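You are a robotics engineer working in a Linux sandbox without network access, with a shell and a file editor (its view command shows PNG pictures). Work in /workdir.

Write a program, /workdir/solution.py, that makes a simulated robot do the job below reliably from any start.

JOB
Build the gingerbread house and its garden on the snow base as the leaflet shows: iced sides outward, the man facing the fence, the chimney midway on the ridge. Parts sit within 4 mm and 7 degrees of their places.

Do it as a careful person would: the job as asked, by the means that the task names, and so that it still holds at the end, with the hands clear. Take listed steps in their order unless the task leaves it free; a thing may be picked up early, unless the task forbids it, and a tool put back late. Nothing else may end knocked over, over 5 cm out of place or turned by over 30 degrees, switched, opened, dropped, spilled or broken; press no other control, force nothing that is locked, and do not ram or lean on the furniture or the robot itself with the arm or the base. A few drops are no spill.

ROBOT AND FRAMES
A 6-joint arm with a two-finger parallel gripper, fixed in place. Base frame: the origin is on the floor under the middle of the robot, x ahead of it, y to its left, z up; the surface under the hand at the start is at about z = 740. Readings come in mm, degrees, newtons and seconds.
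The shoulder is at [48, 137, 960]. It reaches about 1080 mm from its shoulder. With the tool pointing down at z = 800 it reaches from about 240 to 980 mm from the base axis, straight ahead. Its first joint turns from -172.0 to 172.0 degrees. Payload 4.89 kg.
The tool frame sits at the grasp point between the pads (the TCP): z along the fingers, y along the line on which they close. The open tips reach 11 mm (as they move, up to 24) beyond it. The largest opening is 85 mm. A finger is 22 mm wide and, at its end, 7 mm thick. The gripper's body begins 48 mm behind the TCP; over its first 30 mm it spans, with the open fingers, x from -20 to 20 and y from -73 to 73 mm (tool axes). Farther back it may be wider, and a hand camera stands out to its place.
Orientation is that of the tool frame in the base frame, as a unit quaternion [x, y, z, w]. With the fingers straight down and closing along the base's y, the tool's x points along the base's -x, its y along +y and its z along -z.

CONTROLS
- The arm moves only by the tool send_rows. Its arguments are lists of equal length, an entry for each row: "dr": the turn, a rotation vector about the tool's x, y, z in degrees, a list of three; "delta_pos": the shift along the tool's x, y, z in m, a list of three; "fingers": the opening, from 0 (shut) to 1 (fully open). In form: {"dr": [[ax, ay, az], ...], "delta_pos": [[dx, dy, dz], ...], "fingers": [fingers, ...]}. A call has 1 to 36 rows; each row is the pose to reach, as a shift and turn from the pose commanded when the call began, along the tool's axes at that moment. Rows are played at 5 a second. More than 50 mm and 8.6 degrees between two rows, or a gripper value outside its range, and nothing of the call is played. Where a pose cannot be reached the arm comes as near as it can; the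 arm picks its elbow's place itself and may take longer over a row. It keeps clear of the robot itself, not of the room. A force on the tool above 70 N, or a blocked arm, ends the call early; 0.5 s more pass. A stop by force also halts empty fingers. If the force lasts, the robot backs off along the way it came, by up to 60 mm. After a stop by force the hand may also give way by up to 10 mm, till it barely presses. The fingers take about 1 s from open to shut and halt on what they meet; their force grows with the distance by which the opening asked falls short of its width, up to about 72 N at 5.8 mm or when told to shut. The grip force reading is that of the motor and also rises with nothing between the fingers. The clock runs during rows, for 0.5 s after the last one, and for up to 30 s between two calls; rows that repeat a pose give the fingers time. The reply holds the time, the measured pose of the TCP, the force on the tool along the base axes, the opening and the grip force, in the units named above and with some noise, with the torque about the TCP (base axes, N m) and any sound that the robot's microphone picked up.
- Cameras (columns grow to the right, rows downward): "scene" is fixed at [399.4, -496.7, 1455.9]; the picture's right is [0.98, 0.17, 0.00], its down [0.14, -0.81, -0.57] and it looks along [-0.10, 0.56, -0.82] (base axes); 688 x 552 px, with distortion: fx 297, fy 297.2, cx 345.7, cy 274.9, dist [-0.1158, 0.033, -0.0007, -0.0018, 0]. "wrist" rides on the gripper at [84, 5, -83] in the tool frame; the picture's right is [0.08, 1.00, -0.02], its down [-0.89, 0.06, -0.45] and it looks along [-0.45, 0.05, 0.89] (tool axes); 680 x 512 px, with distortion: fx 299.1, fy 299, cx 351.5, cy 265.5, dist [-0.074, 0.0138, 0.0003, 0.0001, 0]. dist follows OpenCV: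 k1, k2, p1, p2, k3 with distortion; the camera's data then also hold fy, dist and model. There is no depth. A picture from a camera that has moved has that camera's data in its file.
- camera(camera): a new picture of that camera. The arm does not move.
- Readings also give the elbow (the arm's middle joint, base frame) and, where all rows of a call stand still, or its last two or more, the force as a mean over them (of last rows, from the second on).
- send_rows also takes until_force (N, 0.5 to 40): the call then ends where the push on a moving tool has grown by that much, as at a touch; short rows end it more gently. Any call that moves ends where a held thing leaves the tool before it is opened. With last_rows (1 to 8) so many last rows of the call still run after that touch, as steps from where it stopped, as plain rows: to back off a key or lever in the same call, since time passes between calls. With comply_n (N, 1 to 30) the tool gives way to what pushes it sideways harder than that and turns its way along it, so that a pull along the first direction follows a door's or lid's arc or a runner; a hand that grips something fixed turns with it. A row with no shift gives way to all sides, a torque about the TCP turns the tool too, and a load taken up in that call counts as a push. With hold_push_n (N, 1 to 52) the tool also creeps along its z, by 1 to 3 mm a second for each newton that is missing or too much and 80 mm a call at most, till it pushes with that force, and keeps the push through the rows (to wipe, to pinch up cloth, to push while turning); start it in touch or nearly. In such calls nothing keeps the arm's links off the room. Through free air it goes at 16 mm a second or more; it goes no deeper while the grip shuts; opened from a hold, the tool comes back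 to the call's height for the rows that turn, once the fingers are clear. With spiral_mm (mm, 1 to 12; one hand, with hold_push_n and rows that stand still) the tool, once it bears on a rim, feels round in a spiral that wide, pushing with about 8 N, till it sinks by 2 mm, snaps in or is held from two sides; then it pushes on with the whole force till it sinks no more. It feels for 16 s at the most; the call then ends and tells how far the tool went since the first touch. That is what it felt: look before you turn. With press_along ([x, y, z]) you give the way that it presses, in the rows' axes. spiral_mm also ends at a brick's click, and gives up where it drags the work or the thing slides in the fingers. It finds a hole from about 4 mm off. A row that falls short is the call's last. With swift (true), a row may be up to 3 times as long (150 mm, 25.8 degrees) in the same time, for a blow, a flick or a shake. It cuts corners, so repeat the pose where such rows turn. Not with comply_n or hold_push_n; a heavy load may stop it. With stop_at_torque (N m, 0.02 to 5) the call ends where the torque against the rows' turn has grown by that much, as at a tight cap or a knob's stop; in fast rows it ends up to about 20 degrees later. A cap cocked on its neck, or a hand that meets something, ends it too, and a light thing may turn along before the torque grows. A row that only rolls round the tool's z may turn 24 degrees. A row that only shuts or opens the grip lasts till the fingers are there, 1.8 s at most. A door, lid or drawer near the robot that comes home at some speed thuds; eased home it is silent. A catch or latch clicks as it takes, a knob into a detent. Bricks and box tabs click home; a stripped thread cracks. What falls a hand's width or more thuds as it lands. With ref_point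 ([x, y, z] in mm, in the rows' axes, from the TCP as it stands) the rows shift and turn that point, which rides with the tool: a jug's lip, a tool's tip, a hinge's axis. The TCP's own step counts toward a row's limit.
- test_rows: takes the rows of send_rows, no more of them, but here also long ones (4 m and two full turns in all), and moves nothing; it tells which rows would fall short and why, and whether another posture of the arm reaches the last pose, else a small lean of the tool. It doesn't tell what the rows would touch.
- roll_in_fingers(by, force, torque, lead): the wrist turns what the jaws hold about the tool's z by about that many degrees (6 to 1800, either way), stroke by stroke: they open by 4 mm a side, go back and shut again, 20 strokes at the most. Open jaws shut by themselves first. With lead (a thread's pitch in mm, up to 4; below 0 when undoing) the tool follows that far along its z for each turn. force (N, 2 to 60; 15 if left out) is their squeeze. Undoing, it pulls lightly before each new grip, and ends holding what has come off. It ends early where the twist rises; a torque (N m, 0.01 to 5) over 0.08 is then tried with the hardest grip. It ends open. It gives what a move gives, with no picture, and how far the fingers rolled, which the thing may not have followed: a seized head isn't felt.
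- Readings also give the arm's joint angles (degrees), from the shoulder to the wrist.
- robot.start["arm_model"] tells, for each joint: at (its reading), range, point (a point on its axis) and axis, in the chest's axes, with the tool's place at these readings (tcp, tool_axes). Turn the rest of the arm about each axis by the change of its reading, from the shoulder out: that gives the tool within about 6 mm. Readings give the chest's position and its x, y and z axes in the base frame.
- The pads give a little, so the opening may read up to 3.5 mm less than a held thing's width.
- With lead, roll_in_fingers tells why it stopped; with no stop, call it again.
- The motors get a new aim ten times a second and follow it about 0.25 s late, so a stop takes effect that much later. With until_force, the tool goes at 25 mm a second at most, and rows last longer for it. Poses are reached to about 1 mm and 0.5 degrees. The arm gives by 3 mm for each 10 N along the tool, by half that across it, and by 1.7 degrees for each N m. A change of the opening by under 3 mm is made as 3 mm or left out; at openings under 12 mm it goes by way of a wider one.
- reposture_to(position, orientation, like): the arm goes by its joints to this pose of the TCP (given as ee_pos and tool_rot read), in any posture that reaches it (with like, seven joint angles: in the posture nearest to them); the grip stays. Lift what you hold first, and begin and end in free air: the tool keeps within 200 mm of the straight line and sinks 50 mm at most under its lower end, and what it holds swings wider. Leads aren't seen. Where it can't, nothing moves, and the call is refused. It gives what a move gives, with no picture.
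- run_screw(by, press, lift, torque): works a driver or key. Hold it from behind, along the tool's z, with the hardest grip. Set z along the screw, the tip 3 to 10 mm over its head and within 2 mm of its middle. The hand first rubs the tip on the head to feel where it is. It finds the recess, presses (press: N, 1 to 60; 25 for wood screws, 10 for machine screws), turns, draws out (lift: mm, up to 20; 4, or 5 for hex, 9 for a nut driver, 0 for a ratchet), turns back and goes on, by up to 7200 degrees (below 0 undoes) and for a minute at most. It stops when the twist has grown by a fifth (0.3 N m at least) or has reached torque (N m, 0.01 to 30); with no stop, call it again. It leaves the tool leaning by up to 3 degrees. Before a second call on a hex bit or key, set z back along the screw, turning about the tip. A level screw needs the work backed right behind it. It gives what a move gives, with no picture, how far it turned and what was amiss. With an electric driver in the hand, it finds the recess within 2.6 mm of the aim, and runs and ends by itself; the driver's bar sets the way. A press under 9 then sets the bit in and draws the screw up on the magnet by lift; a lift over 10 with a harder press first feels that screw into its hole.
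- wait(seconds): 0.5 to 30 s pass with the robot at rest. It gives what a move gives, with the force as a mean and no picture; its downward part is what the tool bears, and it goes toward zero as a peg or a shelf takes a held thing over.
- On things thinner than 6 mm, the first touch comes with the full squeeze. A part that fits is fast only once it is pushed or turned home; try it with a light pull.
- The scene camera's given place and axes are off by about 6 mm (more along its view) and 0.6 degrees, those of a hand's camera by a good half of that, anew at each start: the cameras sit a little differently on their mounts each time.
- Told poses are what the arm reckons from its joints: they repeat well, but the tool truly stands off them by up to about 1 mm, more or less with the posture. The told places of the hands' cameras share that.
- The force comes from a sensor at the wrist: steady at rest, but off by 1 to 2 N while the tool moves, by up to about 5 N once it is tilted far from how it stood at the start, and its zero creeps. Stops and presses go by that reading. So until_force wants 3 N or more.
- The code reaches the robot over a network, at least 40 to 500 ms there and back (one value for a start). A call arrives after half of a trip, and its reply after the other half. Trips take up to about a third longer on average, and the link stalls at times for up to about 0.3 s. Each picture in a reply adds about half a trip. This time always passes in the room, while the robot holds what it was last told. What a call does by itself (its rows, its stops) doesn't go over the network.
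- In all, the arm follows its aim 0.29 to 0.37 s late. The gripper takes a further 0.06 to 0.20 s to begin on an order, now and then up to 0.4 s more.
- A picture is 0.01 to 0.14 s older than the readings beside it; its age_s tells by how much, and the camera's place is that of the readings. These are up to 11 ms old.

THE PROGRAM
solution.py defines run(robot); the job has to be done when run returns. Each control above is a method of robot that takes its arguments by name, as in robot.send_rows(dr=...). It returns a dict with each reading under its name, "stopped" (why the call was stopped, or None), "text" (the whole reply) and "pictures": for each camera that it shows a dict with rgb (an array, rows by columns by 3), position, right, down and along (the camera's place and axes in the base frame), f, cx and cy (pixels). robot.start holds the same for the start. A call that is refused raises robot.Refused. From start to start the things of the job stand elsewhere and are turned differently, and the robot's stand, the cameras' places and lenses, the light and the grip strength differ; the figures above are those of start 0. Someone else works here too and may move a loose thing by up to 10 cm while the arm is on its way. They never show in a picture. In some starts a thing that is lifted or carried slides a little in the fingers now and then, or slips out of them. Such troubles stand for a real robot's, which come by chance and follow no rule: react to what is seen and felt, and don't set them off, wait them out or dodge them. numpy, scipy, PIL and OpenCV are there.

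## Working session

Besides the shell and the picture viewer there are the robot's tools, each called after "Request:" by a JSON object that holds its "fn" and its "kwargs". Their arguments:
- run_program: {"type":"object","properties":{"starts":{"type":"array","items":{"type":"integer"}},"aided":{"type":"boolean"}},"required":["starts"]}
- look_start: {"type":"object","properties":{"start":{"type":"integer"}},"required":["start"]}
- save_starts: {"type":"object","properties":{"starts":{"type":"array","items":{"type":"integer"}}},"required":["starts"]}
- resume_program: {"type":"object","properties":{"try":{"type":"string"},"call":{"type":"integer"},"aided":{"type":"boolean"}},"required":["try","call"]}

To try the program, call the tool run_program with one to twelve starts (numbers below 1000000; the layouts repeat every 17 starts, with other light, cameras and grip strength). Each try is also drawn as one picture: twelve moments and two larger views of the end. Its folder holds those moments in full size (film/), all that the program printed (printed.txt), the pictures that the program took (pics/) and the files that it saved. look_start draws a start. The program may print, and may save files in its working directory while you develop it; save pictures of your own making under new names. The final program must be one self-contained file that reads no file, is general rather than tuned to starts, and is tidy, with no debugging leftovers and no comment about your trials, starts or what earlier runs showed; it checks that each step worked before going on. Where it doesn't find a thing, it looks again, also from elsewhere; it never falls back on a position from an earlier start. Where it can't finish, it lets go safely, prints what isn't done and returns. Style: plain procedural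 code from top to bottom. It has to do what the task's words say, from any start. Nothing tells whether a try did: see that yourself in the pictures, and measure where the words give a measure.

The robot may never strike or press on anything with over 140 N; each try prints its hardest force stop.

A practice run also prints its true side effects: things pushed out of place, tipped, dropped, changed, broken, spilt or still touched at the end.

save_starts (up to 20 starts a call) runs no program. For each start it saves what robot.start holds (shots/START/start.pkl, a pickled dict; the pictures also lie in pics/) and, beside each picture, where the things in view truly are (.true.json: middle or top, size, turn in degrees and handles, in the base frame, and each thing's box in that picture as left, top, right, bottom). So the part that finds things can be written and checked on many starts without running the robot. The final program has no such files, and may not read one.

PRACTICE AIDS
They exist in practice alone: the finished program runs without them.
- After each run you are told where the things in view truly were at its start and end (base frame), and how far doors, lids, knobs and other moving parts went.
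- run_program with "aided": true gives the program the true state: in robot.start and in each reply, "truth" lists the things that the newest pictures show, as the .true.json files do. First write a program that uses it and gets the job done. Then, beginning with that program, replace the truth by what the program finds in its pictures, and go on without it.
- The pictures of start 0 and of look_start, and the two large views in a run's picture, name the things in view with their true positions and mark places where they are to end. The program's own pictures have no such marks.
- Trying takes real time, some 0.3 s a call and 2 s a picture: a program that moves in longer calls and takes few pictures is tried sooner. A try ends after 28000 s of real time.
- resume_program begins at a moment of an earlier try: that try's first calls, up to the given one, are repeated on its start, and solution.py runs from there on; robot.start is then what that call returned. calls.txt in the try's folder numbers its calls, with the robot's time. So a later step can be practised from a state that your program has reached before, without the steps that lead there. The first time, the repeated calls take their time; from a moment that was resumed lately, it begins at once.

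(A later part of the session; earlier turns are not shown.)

```bash
cd /workdir && wc -l dev/p*.py dev/hooks.py && ls && ls runs 2>/dev/null | tail -30
```

```text
   176 dev/p1_motion.py
   237 dev/p2_shapes.py
   220 dev/p3_vision.py
    80 dev/p4_finding.py
   269 dev/p5_things.py
   233 dev/p6_travel.py
    92 dev/p7_icing.py
   168 dev/p8_plan.py
   339 dev/p9_job.py
  1862 dev/prog.py
    48 dev/hooks.py
  3724 total
dev
pics
runs
shots
solution.py
start0
tmp
010_start210
010_start211
011_start210
012_start210
013_start210
014_start210
015_start213
015_start214
016_start213
017_start213
018_start215
018_start216
018_start217
018_start218
018_start219
018_start220
018_start221
018_start222
018_start223
018_start224
018_start225
018_start226
019_start224
020_start224
021_start224
022_start221
023_start226
024_start226
025_start221
026_start221
```

```bash
cd /workdir && cat dev/p1_motion.py dev/p2_shapes.py
```

```text
"""Build the gingerbread house and its garden on the snow base.

All things are known by their shapes, up to one common scale. They are found by
fitting the edges of these shapes to pictures of the hand's camera. Each part is
looked at, gripped, looked at in the hand, set in by touch and checked in its place.

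Lengths are in mm and angles in degrees; poses are 4x4 matrices in the base frame.
"""
from functools import lru_cache
from itertools import product
from types import SimpleNamespace

import cv2
import numpy as np
from scipy import ndimage
from scipy.spatial.transform import Rotation

# What is known about the robot and the room; run() fills it.
W = SimpleNamespace()


# ---------------------------------------------------------------- poses

def shift(x=0.0, y=0.0, z=0.0):
    pose = np.eye(4)
    pose[:3, 3] = x, y, z
    return pose


def turn(x=0.0, y=0.0, z=0.0):
    """The turn about the rotation vector (x, y, z)."""
    pose = np.eye(4)
    pose[:3, :3] = cv2.Rodrigues(np.radians([x, y, z]))[0]
    return pose


def inv(pose):
    return np.linalg.inv(pose)


def apply(pose, points):
    return np.asarray(points, float) @ pose[:3, :3].T + pose[:3, 3]


def norm(vectors):
    return np.sqrt(np.einsum("...i,...i", vectors, vectors))


def unit(vectors):
    return vectors / (norm(vectors)[..., None] + 1e-12)


def rotvec(pose):
    return Rotation.from_matrix(pose[:3, :3]).as_rotvec(degrees=True)


def gap(a, b):
    """The distance and the angle between two poses."""
    return norm(a[:3, 3] - b[:3, 3]), norm(rotvec(inv(a) @ b))


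def sind(angle):
    return np.sin(np.radians(angle))


def cosd(angle):
    return np.cos(np.radians(angle))


def atand(y, x):
    return np.degrees(np.arctan2(y, x))


# ---------------------------------------------------------------- the arm

SHOULDER = np.array([60.0, 0.0, 960.0])
UPPER_ARM, FOREARM, WRIST_SIDE, WRIST_LINK, HAND_LENGTH = 425.0, 392.0, 134.0, 100.0, 242.0
STRETCH, FOLD, SPIN_RANGE = 813.0, 190.0, 167.0
OPEN = 85.0
DOWN = np.diag([-1.0, 1.0, -1.0, 1.0])


def arm_coords(pose):
    """A tool pose as (swing, radius, height, pitch, roll, spin), which follow the joints."""
    wrist = pose[:3, 3] - HAND_LENGTH * pose[:3, 2] - SHOULDER
    side = min(1.0, WRIST_SIDE / norm(wrist[:2]))
    swing = atand(wrist[1], wrist[0]) - np.degrees(np.arcsin(side))
    local = turn(z=-swing) @ shift(-SHOULDER[0]) @ pose
    pitch = atand(local[0, 2], -local[2, 2])
    roll = np.degrees(np.arcsin(np.clip(local[1, 2], -1, 1)))
    spin = atand(local[1, 0], local[1, 1])
    return np.array([swing, local[0, 3], local[2, 3], pitch, roll, spin])


def arm_pose(coords):
    swing, radius, height, pitch, roll, spin = coords
    place = shift(radius, WRIST_SIDE + HAND_LENGTH * sind(roll), height)
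    return (shift(SHOULDER[0]) @ turn(z=swing) @ place
            @ turn(y=-pitch) @ turn(x=roll) @ turn(z=-spin) @ DOWN)


def forearm_end(coords):
    """Where the forearm ends, outward and upward from the shoulder."""
    _, radius, height, pitch, roll, _ = coords
    length = HAND_LENGTH * cosd(roll)
    return np.array([radius - length * sind(pitch) - WRIST_LINK * cosd(pitch),
                     height - SHOULDER[2] + length * cosd(pitch) - WRIST_LINK * sind(pitch)])


def reachable(pose):
    coords = arm_coords(pose)
    return (FOLD < norm(forearm_end(coords)) <= STRETCH
            and abs(coords[4]) < 72 and abs(coords[5]) < SPIN_RANGE)


def within_reach(coords):
    """The same arm coordinates, drawn in or pushed out as far as the arm's length needs."""
    out, up = forearm_end(coords)
    least, most = (np.sqrt(max(span ** 2 - up ** 2, 0.0)) for span in (FOLD + 1, STRETCH - 0.1))
    return np.add(coords, [0, np.clip(out, max(least, 100), most) - out, 0, 0, 0, 0])


def bearing(point):
    return atand(point[1] - SHOULDER[1], point[0] - SHOULDER[0])


# ---------------------------------------------------------------- moving

def take_reading(reply):
    W.tool = shift(*reply["ee_pos"])
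    W.tool[:3, :3] = Rotation.from_quat(reply["tool_rot"]).as_matrix()
    W.width, W.squeeze = reply["grip_width"], reply["finger_force"]
    W.force = np.array(reply.get("mean force", reply["wrist_force"]))  # DEV


def line(start, end, step=40.0, angle_step=7.0):
    """Poses along the straight way between two poses, without the first."""
    distance, angle = gap(start, end)
    count = max(1, int(np.ceil(max(distance / step, angle / angle_step))))
    move, spin = end[:3, 3] - start[:3, 3], rotvec(inv(start) @ end)
    return [shift(*move * part) @ start @ turn(*spin * part)
            for part in np.arange(1, count + 1) / count]


def track_aim(aim):
    """Keep W.aim, the pose that the robot was last told, in line with the readings since its last stop.

    A single reading stands up to a millimetre off that pose; many of them tell it better.
    """
    if not W.track or gap(aim, W.track[-1][0])[0] > 3:
        W.track = W.track[-11:] + [(aim, W.tool)]
    star = 110 * np.r_[np.eye(3), -np.eye(3)]
    aimed, read = (np.concatenate([apply(pose, star) for pose in poses]) for poses in zip(*W.track))
    fix = shift(*read.mean(axis=0))
    fix[:3, :3] = Rotation.align_vectors(read - read.mean(axis=0), aimed - aimed.mean(axis=0))[0].as_matrix()
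    fix = fix @ shift(*-aimed.mean(axis=0))
    W.aim, W.track = fix @ aim, [(fix @ pose, reading) for pose, reading in W.track]


def follow(poses, first_opening=None, **options):
    """Play poses as rows. False if a force or the arm's limits ended the move early."""
    openings = np.array([first_opening or W.opening] + [W.opening] * (len(poses) - 1)) / OPEN
    for first in range(0, len(poses), 36):
        some = poses[first:first + 36]
        rows = [inv(W.aim) @ pose for pose in some]
        reply = W.robot.send_rows(dr=[rotvec(row).tolist() for row in rows],
                                  delta_pos=[(row[:3, 3] / 1000).tolist() for row in rows],
                                  fingers=openings[first:first + 36].tolist(), **options)
        take_reading(reply)
        distance, angle = gap(W.tool, some[-1])
        if reply["stopped"] or "hold_push_n" in options or distance > 2 or angle > 0.8:
            W.track = []
        track_aim(some[-1])
        if reply["stopped"] or distance > 8 or angle > 1.5:
            return False
    return True


# ---------------------------------------------------------------- solids

UPRIGHT = turn(x=90)
SIDEWAYS = turn(z=90) @ turn(x=90)


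def box(width, depth, x=0.0, y=0.0):
    return np.array([(-1, -1), (1, -1), (1, 1), (-1, 1)]) * (width / 2, depth / 2) + (x, y)


def arc(radius, x=0.0, y=0.0, start=0.0, end=342.0, count=20):
    angles = np.linspace(start, end, count)
    return np.c_[x + radius * cosd(angles), y + radius * sind(angles)]


def mirrored(*half):
    """A whole outline from its right half, given from bottom to top."""
    return np.array([*half, *[(-x, y) for x, y in half[::-1] if x > 1e-6]], float)


def solid(outline, holes, colour, frame):
    """What prisms and turned solids share: a map of the distance from their outline."""
    step = max(0.4, np.ptp(outline, axis=0).max() / 350)
    corner = outline.min(0) - 3
    inside = np.zeros(((np.ptp(outline, axis=0) + 6) / step).astype(int)[::-1] + 1, np.uint8)
    for ring, value in [(outline, 1), *[(hole, 0) for hole in holes]]:
        cv2.fillPoly(inside, [np.round((ring - corner) / step).astype(np.int32)], value)
    depth = np.maximum(ndimage.distance_transform_edt(inside) - 1, 0)
    field = (ndimage.distance_transform_edt(1 - inside) - depth) * step
    return SimpleNamespace(field=field, corner=corner, step=step, colour=colour,
                           frame=frame, unframe=inv(frame))


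def prism(outline, low, high, colour=None, holes=(), frame=np.eye(4), scale=1.0):
    """An anticlockwise outline drawn out along z.

    Each sample of its edges holds a point, a direction and the normals of the two faces.
    """
    outline, low, high = np.array(outline) * scale, low * scale, high * scale
    holes = [np.array(hole)[::-1] * scale for hole in holes]
    piece = solid(outline, holes, colour, frame)
    spacing = max(1.5, np.ptp(outline, axis=0).max() / 80)
    up, edges = np.array([0.0, 0.0, 1.0]), []

    def add_edge(start, end, face, other_face):
        count = max(1, round(norm(end - start) / spacing))
        for part in (np.arange(count) + 0.5) / count:
            edges.append([start + (end - start) * part, unit(end - start), face, other_face])

    for ring in [outline, *holes]:
        ring = np.c_[ring, np.zeros(len(ring))]
        outward = unit(np.cross(np.roll(ring, -1, axis=0) - ring, up))
        for k, point in enumerate(ring):
            add_edge(ring[k - 1] + high * up, point + high * up, outward[k - 1], up)
            add_edge(ring[k - 1] + low * up, point + low * up, outward[k - 1], -up)
            if np.cross(outward[k - 1], outward[k]) @ up > 0:
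                add_edge(point + low * up, point + high * up, outward[k - 1], outward[k])
    piece.edges = np.array(edges) @ frame[:3, :3].T
    piece.edges[:, 0] += frame[:3, 3]
    cells = np.argwhere(piece.field < max(-2.5, 0.6 * piece.field.min()))
    cells = cells[np.random.default_rng(0).choice(len(cells), 40)]
    spots = cells[:, ::-1] * piece.step + piece.corner
    piece.skin = apply(frame, np.c_[spots, np.tile([low, high], 20)])
    piece.bounds = np.array([[*outline.min(0), low], [*outline.max(0), high]])
    piece.turned = False
    return piece


def lathe(profile, colour=None, scale=1.0):
    """A profile of (radius, z), from bottom to top, turned about z."""
    profile = np.array(profile) * scale
    piece = solid(mirrored(*profile), [], colour, np.eye(4))
    meridian = []
    for start, end in zip(profile, profile[1:]):
        count = max(1, round(norm(end - start) / 1.5))
        across, up = unit(end - start)
        for part in (np.arange(count) + 0.5) / count:
            radius, z = start + (end - start) * part
            meridian.append([(radius, 0, z), (0, 1, 0), (up, 0, -across), (up, 0, -across)])
    piece.edges = np.concatenate([np.array(meridian) @ turn(z=angle)[:3, :3].T
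                                  for angle in range(0, 360, 8)])
    radius, low, high = profile[:, 0].max(), profile[0, 1], profile[-1, 1]
    heights = np.linspace(min((low + high) / 2, high - 1.4 * radius), high - 0.5 * radius, 20)
    piece.skin = np.c_[arc(0.4 * radius, end=2600), heights]
    piece.bounds = np.array([[-radius, -radius, low], [radius, radius, high]])
    piece.turned = True
    return piece


def piece_distance(piece, points):
    """The signed distance of points, given in the piece's own frame, from its surface."""
    flat = points[..., :2]
    if piece.turned:
        flat = np.stack([norm(flat), points[..., 2]], axis=-1)
    cells = (flat - piece.corner) / piece.step
    kept = np.clip(cells, 0, np.array(piece.field.shape[::-1]) - 1)
    index = np.round(kept).astype(int)
    distance = piece.field[index[..., 1], index[..., 0]] + norm(cells - kept) * piece.step
    if piece.turned:
        return distance
    beyond = np.maximum(piece.bounds[0, 2] - points[..., 2], points[..., 2] - piece.bounds[1, 2])
    return np.where((distance > 0) & (beyond > 0),
                    np.hypot(distance, beyond), np.maximum(distance, beyond))


def distance_to(thing, points):
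    local = apply(inv(thing.pose), points)
    return np.min([piece_distance(piece, apply(piece.unframe, local))
                   for piece in thing.shape], axis=0)


def hidden_by(thing, points, eye, margin):
    """Which points the thing, grown by margin, hides from the eye."""
    hidden = np.zeros(len(points), bool)
    for piece in thing.shape:
        unplace = piece.unframe @ inv(thing.pose)
        start = apply(unplace, points)
        way = apply(unplace, eye) - start + 1e-9
        crossings = (piece.bounds[:, None] + [[[-margin]], [[margin]]] - start) / way
        enter = np.maximum(crossings.min(0).max(1), 0)
        leave = np.minimum(crossings.max(0).min(1), 1)
        near = np.flatnonzero((enter < leave) & ~hidden)
        if len(near):
            parts = np.linspace(enter[near], leave[near], 14)[..., None]
            hidden[near] = piece_distance(piece, start[near] + parts * way[near]).min(0) < margin
    return hidden


# ---------------------------------------------------------------- the hand's shape

def tip_reach(width):
    """How far the fingertips stand beyond the tool's point at this opening."""
    return float(np.interp(width, [10, 20, 40, 60, 85], [24.7, 24.5, 22.9, 19.4, 11.3]))


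@lru_cache(maxsize=None)
def hand_shape(width):
    y, z = width / 2, tip_reach(width)
    knuckle = np.array([min(63 + width / 7, 71), -65 - width * 0.29])
    pad = [(y, z), (y, z - 38), (y + 13.5, z - 42), (y + 13.5, z - 8), (y + 7, z - 7), (y + 7, z)]
    joint = [(y + 2, z - 38), (y + 2, z - 58), (y + 31, z - 58), (y + 29, z - 46), (y + 13, z - 40)]
    links = [(y + 2, z - 48), (6, -55), (20, -100), (42, -100), knuckle - (3, 12),
             knuckle + (1, 2), (y + 31, z - 52)]
    camera = [(37, -118), (37, -127), (73, -121), (101, -109), (91, -86), (63, -97)]
    pieces = [prism(outline, -half, half, frame=turn(z=side) @ SIDEWAYS)
              for side in (0, 180) for outline, half in ((pad, 11), (joint, 14), (links, 19.5))]
    return pieces + [
        prism(mirrored((43, -110), (43, -85), (18, -49)), -20, 20, frame=SIDEWAYS),
        prism(arc(39, end=330, count=12), -200, -103),
        prism(box(22, 38, -46), -125, -86),
        prism(camera, -20, 20, frame=UPRIGHT)]


@lru_cache(maxsize=None)
def hand_points(width):
    """Points on the hand's surface, and the room that each needs; least at the fingertips."""
    hand = SimpleNamespace(pose=np.eye(4), shape=hand_shape(width))
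    lattice = np.mgrid[-60:101:10, -70:71:10, -200:-30:10].reshape(3, -1).T
    faces = lattice[abs(distance_to(hand, lattice) + 4) < 5]
    points = np.concatenate([*[piece.edges[:, 0] for piece in hand.shape], faces])
    spacing = np.select([points[:, 2:] > tip_reach(width) - 9, points[:, 2:] > -36], [2.5, 5.0], 10.0)
    points = points[np.unique(np.c_[np.round(points / spacing), spacing], axis=0, return_index=True)[1]]
    return points, np.interp(tip_reach(width) - points[:, 2], [10, 60, 110], [0, 1.5, 6])


def edge_points(shape):
    points = np.concatenate([piece.edges[:, 0] for piece in shape])
    return points[::len(points) // 300 + 1]


# ---------------------------------------------------------------- the kit

SLOPE = 40.0
APEX = 72 + 55 * sind(SLOPE) / cosd(SLOPE)
BASE_TOP, BASE_FLOOR, RACK_TOP, RACK_FLOOR = 17.0, 6.0, 14.0, 4.0
HOUSE_Y = 48.0
RACK_ROWS = (-57.0, -19.0, 19.0, 57.0)
GUMDROP_HOLES = {"purple": (0, -98), "yellow": (0, -68), "red": (0, -38)}
POP_HOLES = ((-46, -48), (-100, -52))
POP_STICK = 55.0
FLAT = ("window gable", "door gable", "side wall", "lower tree", "upper tree", "man", "fence")


def on_slope(down, out):
    """A gable's point, so far down from the apex and so far out from the slope."""
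    return down * cosd(SLOPE) + out * sind(SLOPE), APEX - down * sind(SLOPE) + out * cosd(SLOPE)


def kit_shapes(scale):
    """The shapes of all things. Flat parts stand in their xz plane, with the icing toward -y."""
    def slab(outline, low, high, colour, holes=()):
        return prism(outline, low, high, colour, holes, scale=scale)

    def flat(outline, thickness, colour, holes=()):
        return [prism(outline, -thickness / 2, thickness / 2, colour, holes, UPRIGHT, scale)]

    slots = [box(111, 8, 0, HOUSE_Y + 55), box(111, 8, 0, HOUSE_Y - 55), box(33, 8, 88, -52)]
    for side in (-1, 1):
        slots += [box(8, 95, 51.5 * side, HOUSE_Y), box(21, 7, 108 * side, HOUSE_Y),
                  box(65, 8, 58 * side, -102)]
    slots += [arc(8.8, *hole) for hole in GUMDROP_HOLES.values()]
    slots += [arc(3.5, *hole, end=324, count=10) for hole in POP_HOLES]
    peg = [on_slope(*p) for p in ((59.2, 0), (59.2, 10), (57, 13.4), (48, 13.4), (45.8, 10), (45.8, 0))]
    gable = mirrored((55, 0), (55, 72), *peg, (0, APEX))
    door = mirrored((12.5, 13), *arc(12.5, 0, 40, 0, 90, 5))
    fence = mirrored((32, 0), (32, 35), (24, 44), (16, 35), (8, 44), (0, 35))
    lower_tree = mirrored((10, 0), (10, 20), (28.5, 20), (15, 40), (22.5, 40), (12.4, 57.5),
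                          (16.3, 57.5), (6.5, 72), (5.5, 72), (3.5, 68), (3.5, 47.5))
    upper_tree = mirrored((3.5, 30), (3.5, 0), (28.5, 0), (17, 22.3), (22.5, 22.3),
                          (12.8, 40), (16, 40), (0, 70))
    man = mirrored((16, 0), (15, 12), (10.5, 26), (9.7, 40.3),
                   *arc(5.2, 19, 45.5, -90, 90, 5), (7, 51), *arc(10, 0, 64, -60, 90, 8))
    return {
        "base": [slab(box(277, 237), 6, BASE_TOP, "white", slots),
                 slab(box(288, 248), 0, 6, None)],
        "wall rack": [slab(box(127, 144), 0, RACK_TOP, None)],
        "figure rack": [slab(box(171, 144), 0, RACK_TOP, None)],
        "gable": flat(gable, 7, "brown"),
        "window gable": flat(gable, 7, "brown", [box(22, 24, 0, 55)]),
        "door gable": flat(gable, 7, "brown", [door]),
        "side wall": flat(box(94, 70, 0, 35), 7, "brown"),
        "fence": flat(fence, 7, "brown"),
        "man": flat(man, 7, "brown"),
        "lower tree": flat(lower_tree, 6, "green"),
        "upper tree": flat(upper_tree, 6, "green"),
        "roof": [slab(box(143.5, 82.4), 0, 7, "brown", [box(10, 15, x, -10) for x in (-55, 55)]),
                 slab(box(22, 22, 0, -4.7), 7, 21.4, "pink"),
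                 slab(box(138, 3, 0, -37), 7, 8.5, "white")],
        "chimney": [*flat(mirrored((0, 11.4), (13.6, 0), (15.7, 0), (15.7, 38)), 24, "brown"),
                    slab(box(33.2, 25.8), 38, 41.2, "white")],
        "pop": [lathe(arc(11, 0, POP_STICK, -90, 90, 23), "pink", scale),
                lathe([(0, 0), *arc(1, 2, 1, -90, 0, 4), (3, POP_STICK - 11)], "white", scale)],
        **{colour + " gumdrop": [lathe([(0, 0), *arc(1, 7, 1, -90, 0, 10), *arc(8, 0, 16, 0, 90, 12)],
                                       colour, scale)] for colour in GUMDROP_HOLES},
    }
```

```bash
cd /workdir && cat dev/p3_vision.py dev/p4_finding.py
```

```text
# ---------------------------------------------------------------- pictures

def new_thing(kind, pose, shape=None):
    shape = shape or W.shapes[kind]
    corners = np.concatenate([apply(piece.frame, piece.bounds) for piece in shape])
    return SimpleNamespace(kind=kind, pose=pose, shape=shape, radius=norm(np.ptp(corners, axis=0)) / 2,
                           middle=(corners.min(axis=0) + corners.max(axis=0)) / 2)


def middle_of(thing):
    return apply(thing.pose, thing.middle)


def without(things, unwanted):
    return [thing for thing in things if not any(thing is other for other in unwanted)]


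def as_picture(data, hand=None):
    """A camera's data in the form used here; hand is the hand as it stood, for its own camera."""
    told = shift(*data["position"])
    axes = np.array([data["right"], data["down"], data["along"]]).T
    told[:3, :3] = Rotation.from_matrix(axes).as_matrix()
    return SimpleNamespace(
        told=told, hand=hand, cache={},
        rgb=cv2.GaussianBlur(np.asarray(data["rgb"], np.float32), (0, 0), 0.7),
        focal=np.array([data["f"], data.get("fy", data["f"])]),
        centre=np.array([data["cx"], data["cy"]]),
        dist=np.array(data.get("dist", np.zeros(5)), float))


def camera_of(picture):
    return picture.told @ W.mount_error if picture.hand else picture.told


def project(picture, points, camera=None):
    """The pixels of points; those that the lens can't see lie far outside the picture."""
    local = apply(inv(camera_of(picture) if camera is None else camera), points)
    depth = np.maximum(local[..., 2], 1e-3)
    x, y = local[..., 0] / depth, local[..., 1] / depth
    k1, k2, p1, p2, k3 = picture.dist
    rr = np.minimum(x * x + y * y, 4.0)
    gain = 1 + rr * (k1 + rr * (k2 + rr * k3))
    bent = np.stack([x * gain + 2 * p1 * x * y + p2 * (rr + 2 * x * x),
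                     y * gain + 2 * p2 * x * y + p1 * (rr + 2 * y * y)], axis=-1)
    return np.where(rr[..., None] < 4.0, bent * picture.focal + picture.centre, -999.0)


def sample(image, pixels):
    """The image's values at pixels, for an array of pixels of any shape."""
    flat = pixels.reshape(-1, 2).astype(np.float32)
    grid = np.pad(flat, ((0, 512 - len(flat) % 512), (0, 0))).reshape(-1, 512, 2)
    values = cv2.remap(image, grid, None, cv2.INTER_LINEAR, borderMode=cv2.BORDER_REPLICATE)
    values = values.reshape(-1, *image.shape[2:])[:len(flat)]
    return values.reshape(pixels.shape[:-1] + image.shape[2:])


def in_frame(picture, pixels, border=5):
    size = np.array(picture.rgb.shape[1::-1])
    return ((pixels > border) & (pixels < size - 1 - border)).all(axis=-1)


def in_sight(picture, points, owner=None, others=()):
    """Which points the picture shows, past their owner, the other things and the hand."""
    seen = in_frame(picture, project(picture, points))
    eye = camera_of(picture)[:3, 3]
    screens = [(thing, 0.8) for thing in others if thing is not owner]
    screens += [(thing, margin) for thing, margin in ((owner, -0.4), (picture.hand, 1.5)) if thing]
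    for thing, margin in screens:
        if seen.any():
            seen[seen] = ~hidden_by(thing, points[seen], eye, margin)
    return seen


def visible_edges(picture, things, others=()):
    """Points, directions and weights of the edges of things that the picture should show."""
    eye, found = camera_of(picture)[:3, 3], []
    for thing in things:
        rows = []
        for piece in thing.shape:
            points, along, face, other_face = np.moveaxis(piece.edges @ thing.pose[:3, :3].T, 1, 0)
            points = points + thing.pose[:3, 3]
            view = unit(eye - points)
            facing = np.sort([(face * view).sum(1), (other_face * view).sum(1)], axis=0)
            if piece.turned:
                keep, weight = abs(facing[0]) < 0.07, np.ones(len(points))
                along = unit(np.cross(face, view))
            else:
                keep = (facing[1] > 0.04) & (abs((along * view).sum(1)) < 0.985)
                weight = np.where(facing[0] < 0.04, 1.0, 0.25) * norm(np.cross(along, view))
            rows.append(np.c_[points, along, weight][keep])
        rows = np.concatenate(rows)
        found.append(rows[in_sight(picture, rows[:, :3], thing, [*things, *others])])
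    found = np.concatenate(found)
    return found[:, :3], found[:, 3:6], found[:, 6]


def edge_normals(picture, points, along):
    direction = unit(project(picture, points + 0.5 * along) - project(picture, points))
    return direction[:, ::-1] * (1, -1)


# ---------------------------------------------------------------- fitting edges

FAINT = 0.03


def nearest_edges(picture, pixels, normals, radius):
    """For each pixel, the offset along its normal to the likeliest edge, and that edge's clarity."""
    steps = np.arange(-int(radius) - 3, int(radius) + 4)
    sideways = normals[:, ::-1] * (1, -1)
    grid = (pixels[:, None, None] + steps[:, None, None] * normals[:, None, None]
            + np.array([[-1.3], [0], [1.3]]) * sideways[:, None, None])
    profile = sample(picture.rgb, grid).mean(axis=2)
    slope = norm(profile[:, 2:] - profile[:, :-2]) / 2
    before, peak, after = slope[:, :-2], slope[:, 1:-1], slope[:, 2:]
    offsets = steps[2:-2] + np.clip(0.5 * (before - after) / (before - 2 * peak + after - 1e-6), -1, 1)
    contrast = peak / (norm(profile[:, 2:-2]) + 35) * ((peak >= before) & (peak > after))
    best = np.argmax(np.sqrt(contrast) * np.exp(-(offsets / radius) ** 2), axis=1)
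    offsets, contrast = offsets[np.arange(len(best)), best], contrast[np.arange(len(best)), best]
    return offsets, contrast ** 2 / (contrast ** 2 + FAINT ** 2)


def fit_edges(pictures, edges, pixels_for, values, spread, radii):
    """Adjust values till pixels_for(picture, points, values) lie on edges in the pictures.

    spread tells how far from zero each value is likely to be, and radii how far to look for
    edges in each round. Returns the values and the share of the edges that were found.
    """
    free = np.flatnonzero(spread)
    prior = np.diag(1 / np.array(spread, float)[free] ** 2)
    nudges = np.eye(len(values))[free] * 0.01
    normals = [edge_normals(picture, points, along) for picture, (points, along, _) in zip(pictures, edges)]
    weights = np.concatenate([weight for _, _, weight in edges])
    values, share = np.array(values, float), 0.0
    for radius in radii if weights.sum() > 3 else ():
        slopes, found = [], []
        for picture, (points, _, _), normal in zip(pictures, edges, normals):
            pixels = pixels_for(picture, points, values)
            slopes.append([((pixels_for(picture, points, values + nudge) - pixels) * normal).sum(1) * 100
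                           for nudge in nudges])
            found.append(nearest_edges(picture, pixels, normal, radius))
        slopes = np.concatenate(slopes, axis=1).T
        offsets, clarity = np.concatenate(found, axis=1)
        step = np.zeros(len(free))
        for tolerance in (radius, radius / 2, radius / 3, radius / 3):
            trust = weights * clarity / (1 + ((offsets - slopes @ step) / tolerance) ** 2) ** 2
            weighted = slopes.T * trust / max(1.0, radius / 2) ** 2
            step = np.linalg.solve(weighted @ slopes + prior, weighted @ offsets - prior @ values[free])
        values[free] += step
        share = np.average(clarity * np.exp(-((offsets - slopes @ step) / 1.3) ** 2), weights=weights)
    return values, share


def nudged(frame, values):
    """The move that shifts and turns things by six values, taken in the given frame."""
    return frame @ shift(*values[:3]) @ turn(*values[3:6]) @ inv(frame)


def moved(things, move):
    return [new_thing(thing.kind, move @ thing.pose, thing.shape) for thing in things]


def refine(things, pictures, spread, others=(), frame=None, radius=5.0):
    """The small common move that makes things fit the pictures, and how well they then fit."""
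    frame = things[0].pose if frame is None else frame
    values, others = np.zeros(6), without(others, things)
    for radii in ((radius, radius * 0.6), (max(2.0, radius * 0.4), 2.0, 1.5)):
        move = nudged(frame, values)
        edges = [visible_edges(picture, moved(things, move), others) for picture in pictures]

        def pixels_for(picture, points, trial):
            return project(picture, apply(nudged(frame, trial) @ inv(move), points))

        values, share = fit_edges(pictures, edges, pixels_for, values, spread, radii)
    return nudged(frame, values), share


def edge_maps(picture, blur):
    """For each of eight directions, how clear an edge with that normal runs near each pixel."""
    if ("edges", blur) not in picture.cache:
        dx, dy = (cv2.Sobel(picture.rgb, cv2.CV_32F, *order) / 8 for order in ((1, 0), (0, 1)))
        level = (norm(picture.rgb) + 35) ** 2
        even, odd = (dx * dx - dy * dy).sum(2) / level, (2 * dx * dy).sum(2) / level
        scale = np.hypot(even, odd) + (1.3 * FAINT) ** 2
        disc = cv2.getStructuringElement(cv2.MORPH_ELLIPSE, (2 * blur - 1,) * 2)
        maps = []
        for angle in range(0, 360, 45):
            agree = np.maximum((even * float(cosd(angle)) + odd * float(sind(angle))) / scale, 0)
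            maps.append(cv2.GaussianBlur(cv2.dilate(agree ** 2, disc), (0, 0), 0.6 * blur))
        maps = np.array(maps) - 0.5 * np.roll(maps, 4, axis=0)
        picture.cache["edges", blur] = (maps * 120).astype(np.int8)
    return picture.cache["edges", blur]


def search(things, pictures, moves, shifts, others=(), blur=3):
    """Try each move of the things with each shift; for each move, its best score and whole move."""
    results, others = [], without(others, things)
    for move in moves:
        total, weight_sum = np.zeros(len(shifts)), 10.0
        for picture in pictures:
            points, along, weight = visible_edges(picture, moved(things, move), others)
            some = slice(None, None, len(points) // 150 + 1)
            points, along, weight = points[some], along[some], weight[some]
            normals = edge_normals(picture, points, along)
            bins = np.round(atand(normals[:, 1], normals[:, 0]) / 22.5).astype(int) % 8
            pixels = project(picture, points + shifts[:, None])
            inside = in_frame(picture, pixels, 0)
            pixels = np.round(pixels * inside[..., None]).astype(int)
            total += (edge_maps(picture, blur)[bins, pixels[..., 1], pixels[..., 0]] * inside) @ weight
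            weight_sum += weight.sum()
        results.append((total.max() / weight_sum / 120, shift(*shifts[total.argmax()]) @ move))
    return sorted(results, key=lambda result: -result[0])


def disc_of_shifts(radius, step, axes=np.eye(3)[:2]):
    ticks = np.arange(-(radius // step), radius // step + 1) * step
    grid = np.array(list(product(ticks, ticks)))
    return grid[norm(grid) <= radius + step / 2] @ axes


# ---------------------------------------------------------------- finding the base

def rays(picture, pixels):
    """The directions in which pixels look."""
    bent = (np.reshape(pixels, (-1, 1, 2)) - picture.centre) / picture.focal
    straight = cv2.undistortPoints(bent, np.eye(3), picture.dist)[:, 0]
    return np.c_[straight, np.ones(len(straight))] @ camera_of(picture)[:3, :3].T


def on_level(picture, pixels, height):
    eye, ways = camera_of(picture)[:3, 3], rays(picture, pixels)
    return eye + ways * (height - eye[2]) / np.minimum(ways[:, 2:], -0.05)


def white_plates(picture):
    """Poses and scales of bright patches that are shaped like the base's top."""
    whiteness = picture.rgb.min(axis=2)
    for level in np.linspace(0.45, 0.85, 5) * np.percentile(whiteness, 99):
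        mask = cv2.morphologyEx((whiteness > level).astype(np.uint8), cv2.MORPH_OPEN, np.ones((3, 3)))
        for contour in cv2.findContours(mask, cv2.RETR_LIST, cv2.CHAIN_APPROX_NONE)[0]:
            if len(contour) > 150:
                outline = on_level(picture, contour, W.table + BASE_TOP)[:, :2].astype(np.float32)
                middle, sides, angle = cv2.minAreaRect(outline)
                scales = np.sort(sides) / (237, 277)
                filled = cv2.contourArea(outline) / (np.prod(sides) + 1)
                if abs(scales - 1).max() < 0.2 and filled > 0.75:
                    pose = shift(*middle, W.table) @ turn(z=angle + 90 * (sides[0] < sides[1]))
                    yield filled - 2 * np.ptp(scales), pose, scales.mean()


def calibrate(pose, scale, pictures, rounds=((18, 14, 11, 9), (8, 6, 5, 4), (3, 2, 2, 1.5))):
    """Fit the base's pose, the kit's scale and the camera's seat on the hand, all at once."""
    seat = W.mount_error
    for radii in rounds:
        base = new_thing("base", pose, kit_shapes(scale)["base"])

        def pixels_for(picture, points, trial):
            points = apply(nudged(pose, trial) @ pose, apply(inv(pose), points) * (1 + trial[6] / 100))
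            return project(picture, points, picture.told @ seat @ shift(*trial[7:10]) @ turn(*trial[10:]))

        values, share = fit_edges(pictures, [visible_edges(picture, [base]) for picture in pictures],
                                  pixels_for, np.zeros(13), [20, 20, 20, 0, 0, 5, 5, 5, 5, 5, 1, 1, 1], radii)
        pose, scale = nudged(pose, values) @ pose, scale * (1 + values[6] / 100)
        seat = seat @ shift(*values[7:10]) @ turn(*values[10:])
    return share, pose, scale, seat


# ---------------------------------------------------------------- depth

def depth_points(left, right):
    """Points and their colours from two pictures side by side, in the left camera's frame."""
    camera, other = camera_of(left), camera_of(right)
    baseline = norm(other[:3, 3] - camera[:3, 3])
    across = unit(other[:3, 3] - camera[:3, 3])
    down = unit(np.cross(camera[:3, 2], across))
    columns, rows = np.meshgrid(np.arange(-440, 360), np.arange(-260, 260))
    ways = np.dstack([columns / 300, rows / 300, np.ones(rows.shape)]) @ [across, down, np.cross(across, down)]
    images, usable = [], []
    for picture in (left, right):
        pixels = project(picture, camera_of(picture)[:3, 3] + ways)
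        images.append(sample(picture.rgb, pixels).astype(np.uint8))
        usable.append(in_frame(picture, pixels, 2) & (sample(hand_mask(picture), pixels) == 0))
    matcher = cv2.StereoSGBM_create(8, 96, 5, 500, 2400, 1, 31, 12, 80, 1, cv2.STEREO_SGBM_MODE_SGBM_3WAY)
    disparity = matcher.compute(*images) / 16
    partner = np.clip(np.arange(rows.shape[1]) - disparity, 0, None).astype(int)
    good = (disparity > 12) & usable[0] & np.take_along_axis(usable[1], partner, axis=1)
    return ways[good] * (300 * baseline / disparity[good, None]) @ camera[:3, :3], images[0][good]


def hand_mask(picture):
    if "hand" not in picture.cache:
        mask = np.zeros(picture.rgb.shape[:2], np.uint8)
        for piece in picture.hand.shape:
            pixels = project(picture, apply(picture.hand.pose, piece.edges[:, 0]))
            if (pixels[:, 0] > -999).any():
                cv2.fillConvexPoly(mask, cv2.convexHull(pixels[pixels[:, 0] > -999].astype(np.int32)), 1)
        picture.cache["hand"] = cv2.dilate(mask, np.ones((17, 17)))
    return picture.cache["hand"]
```

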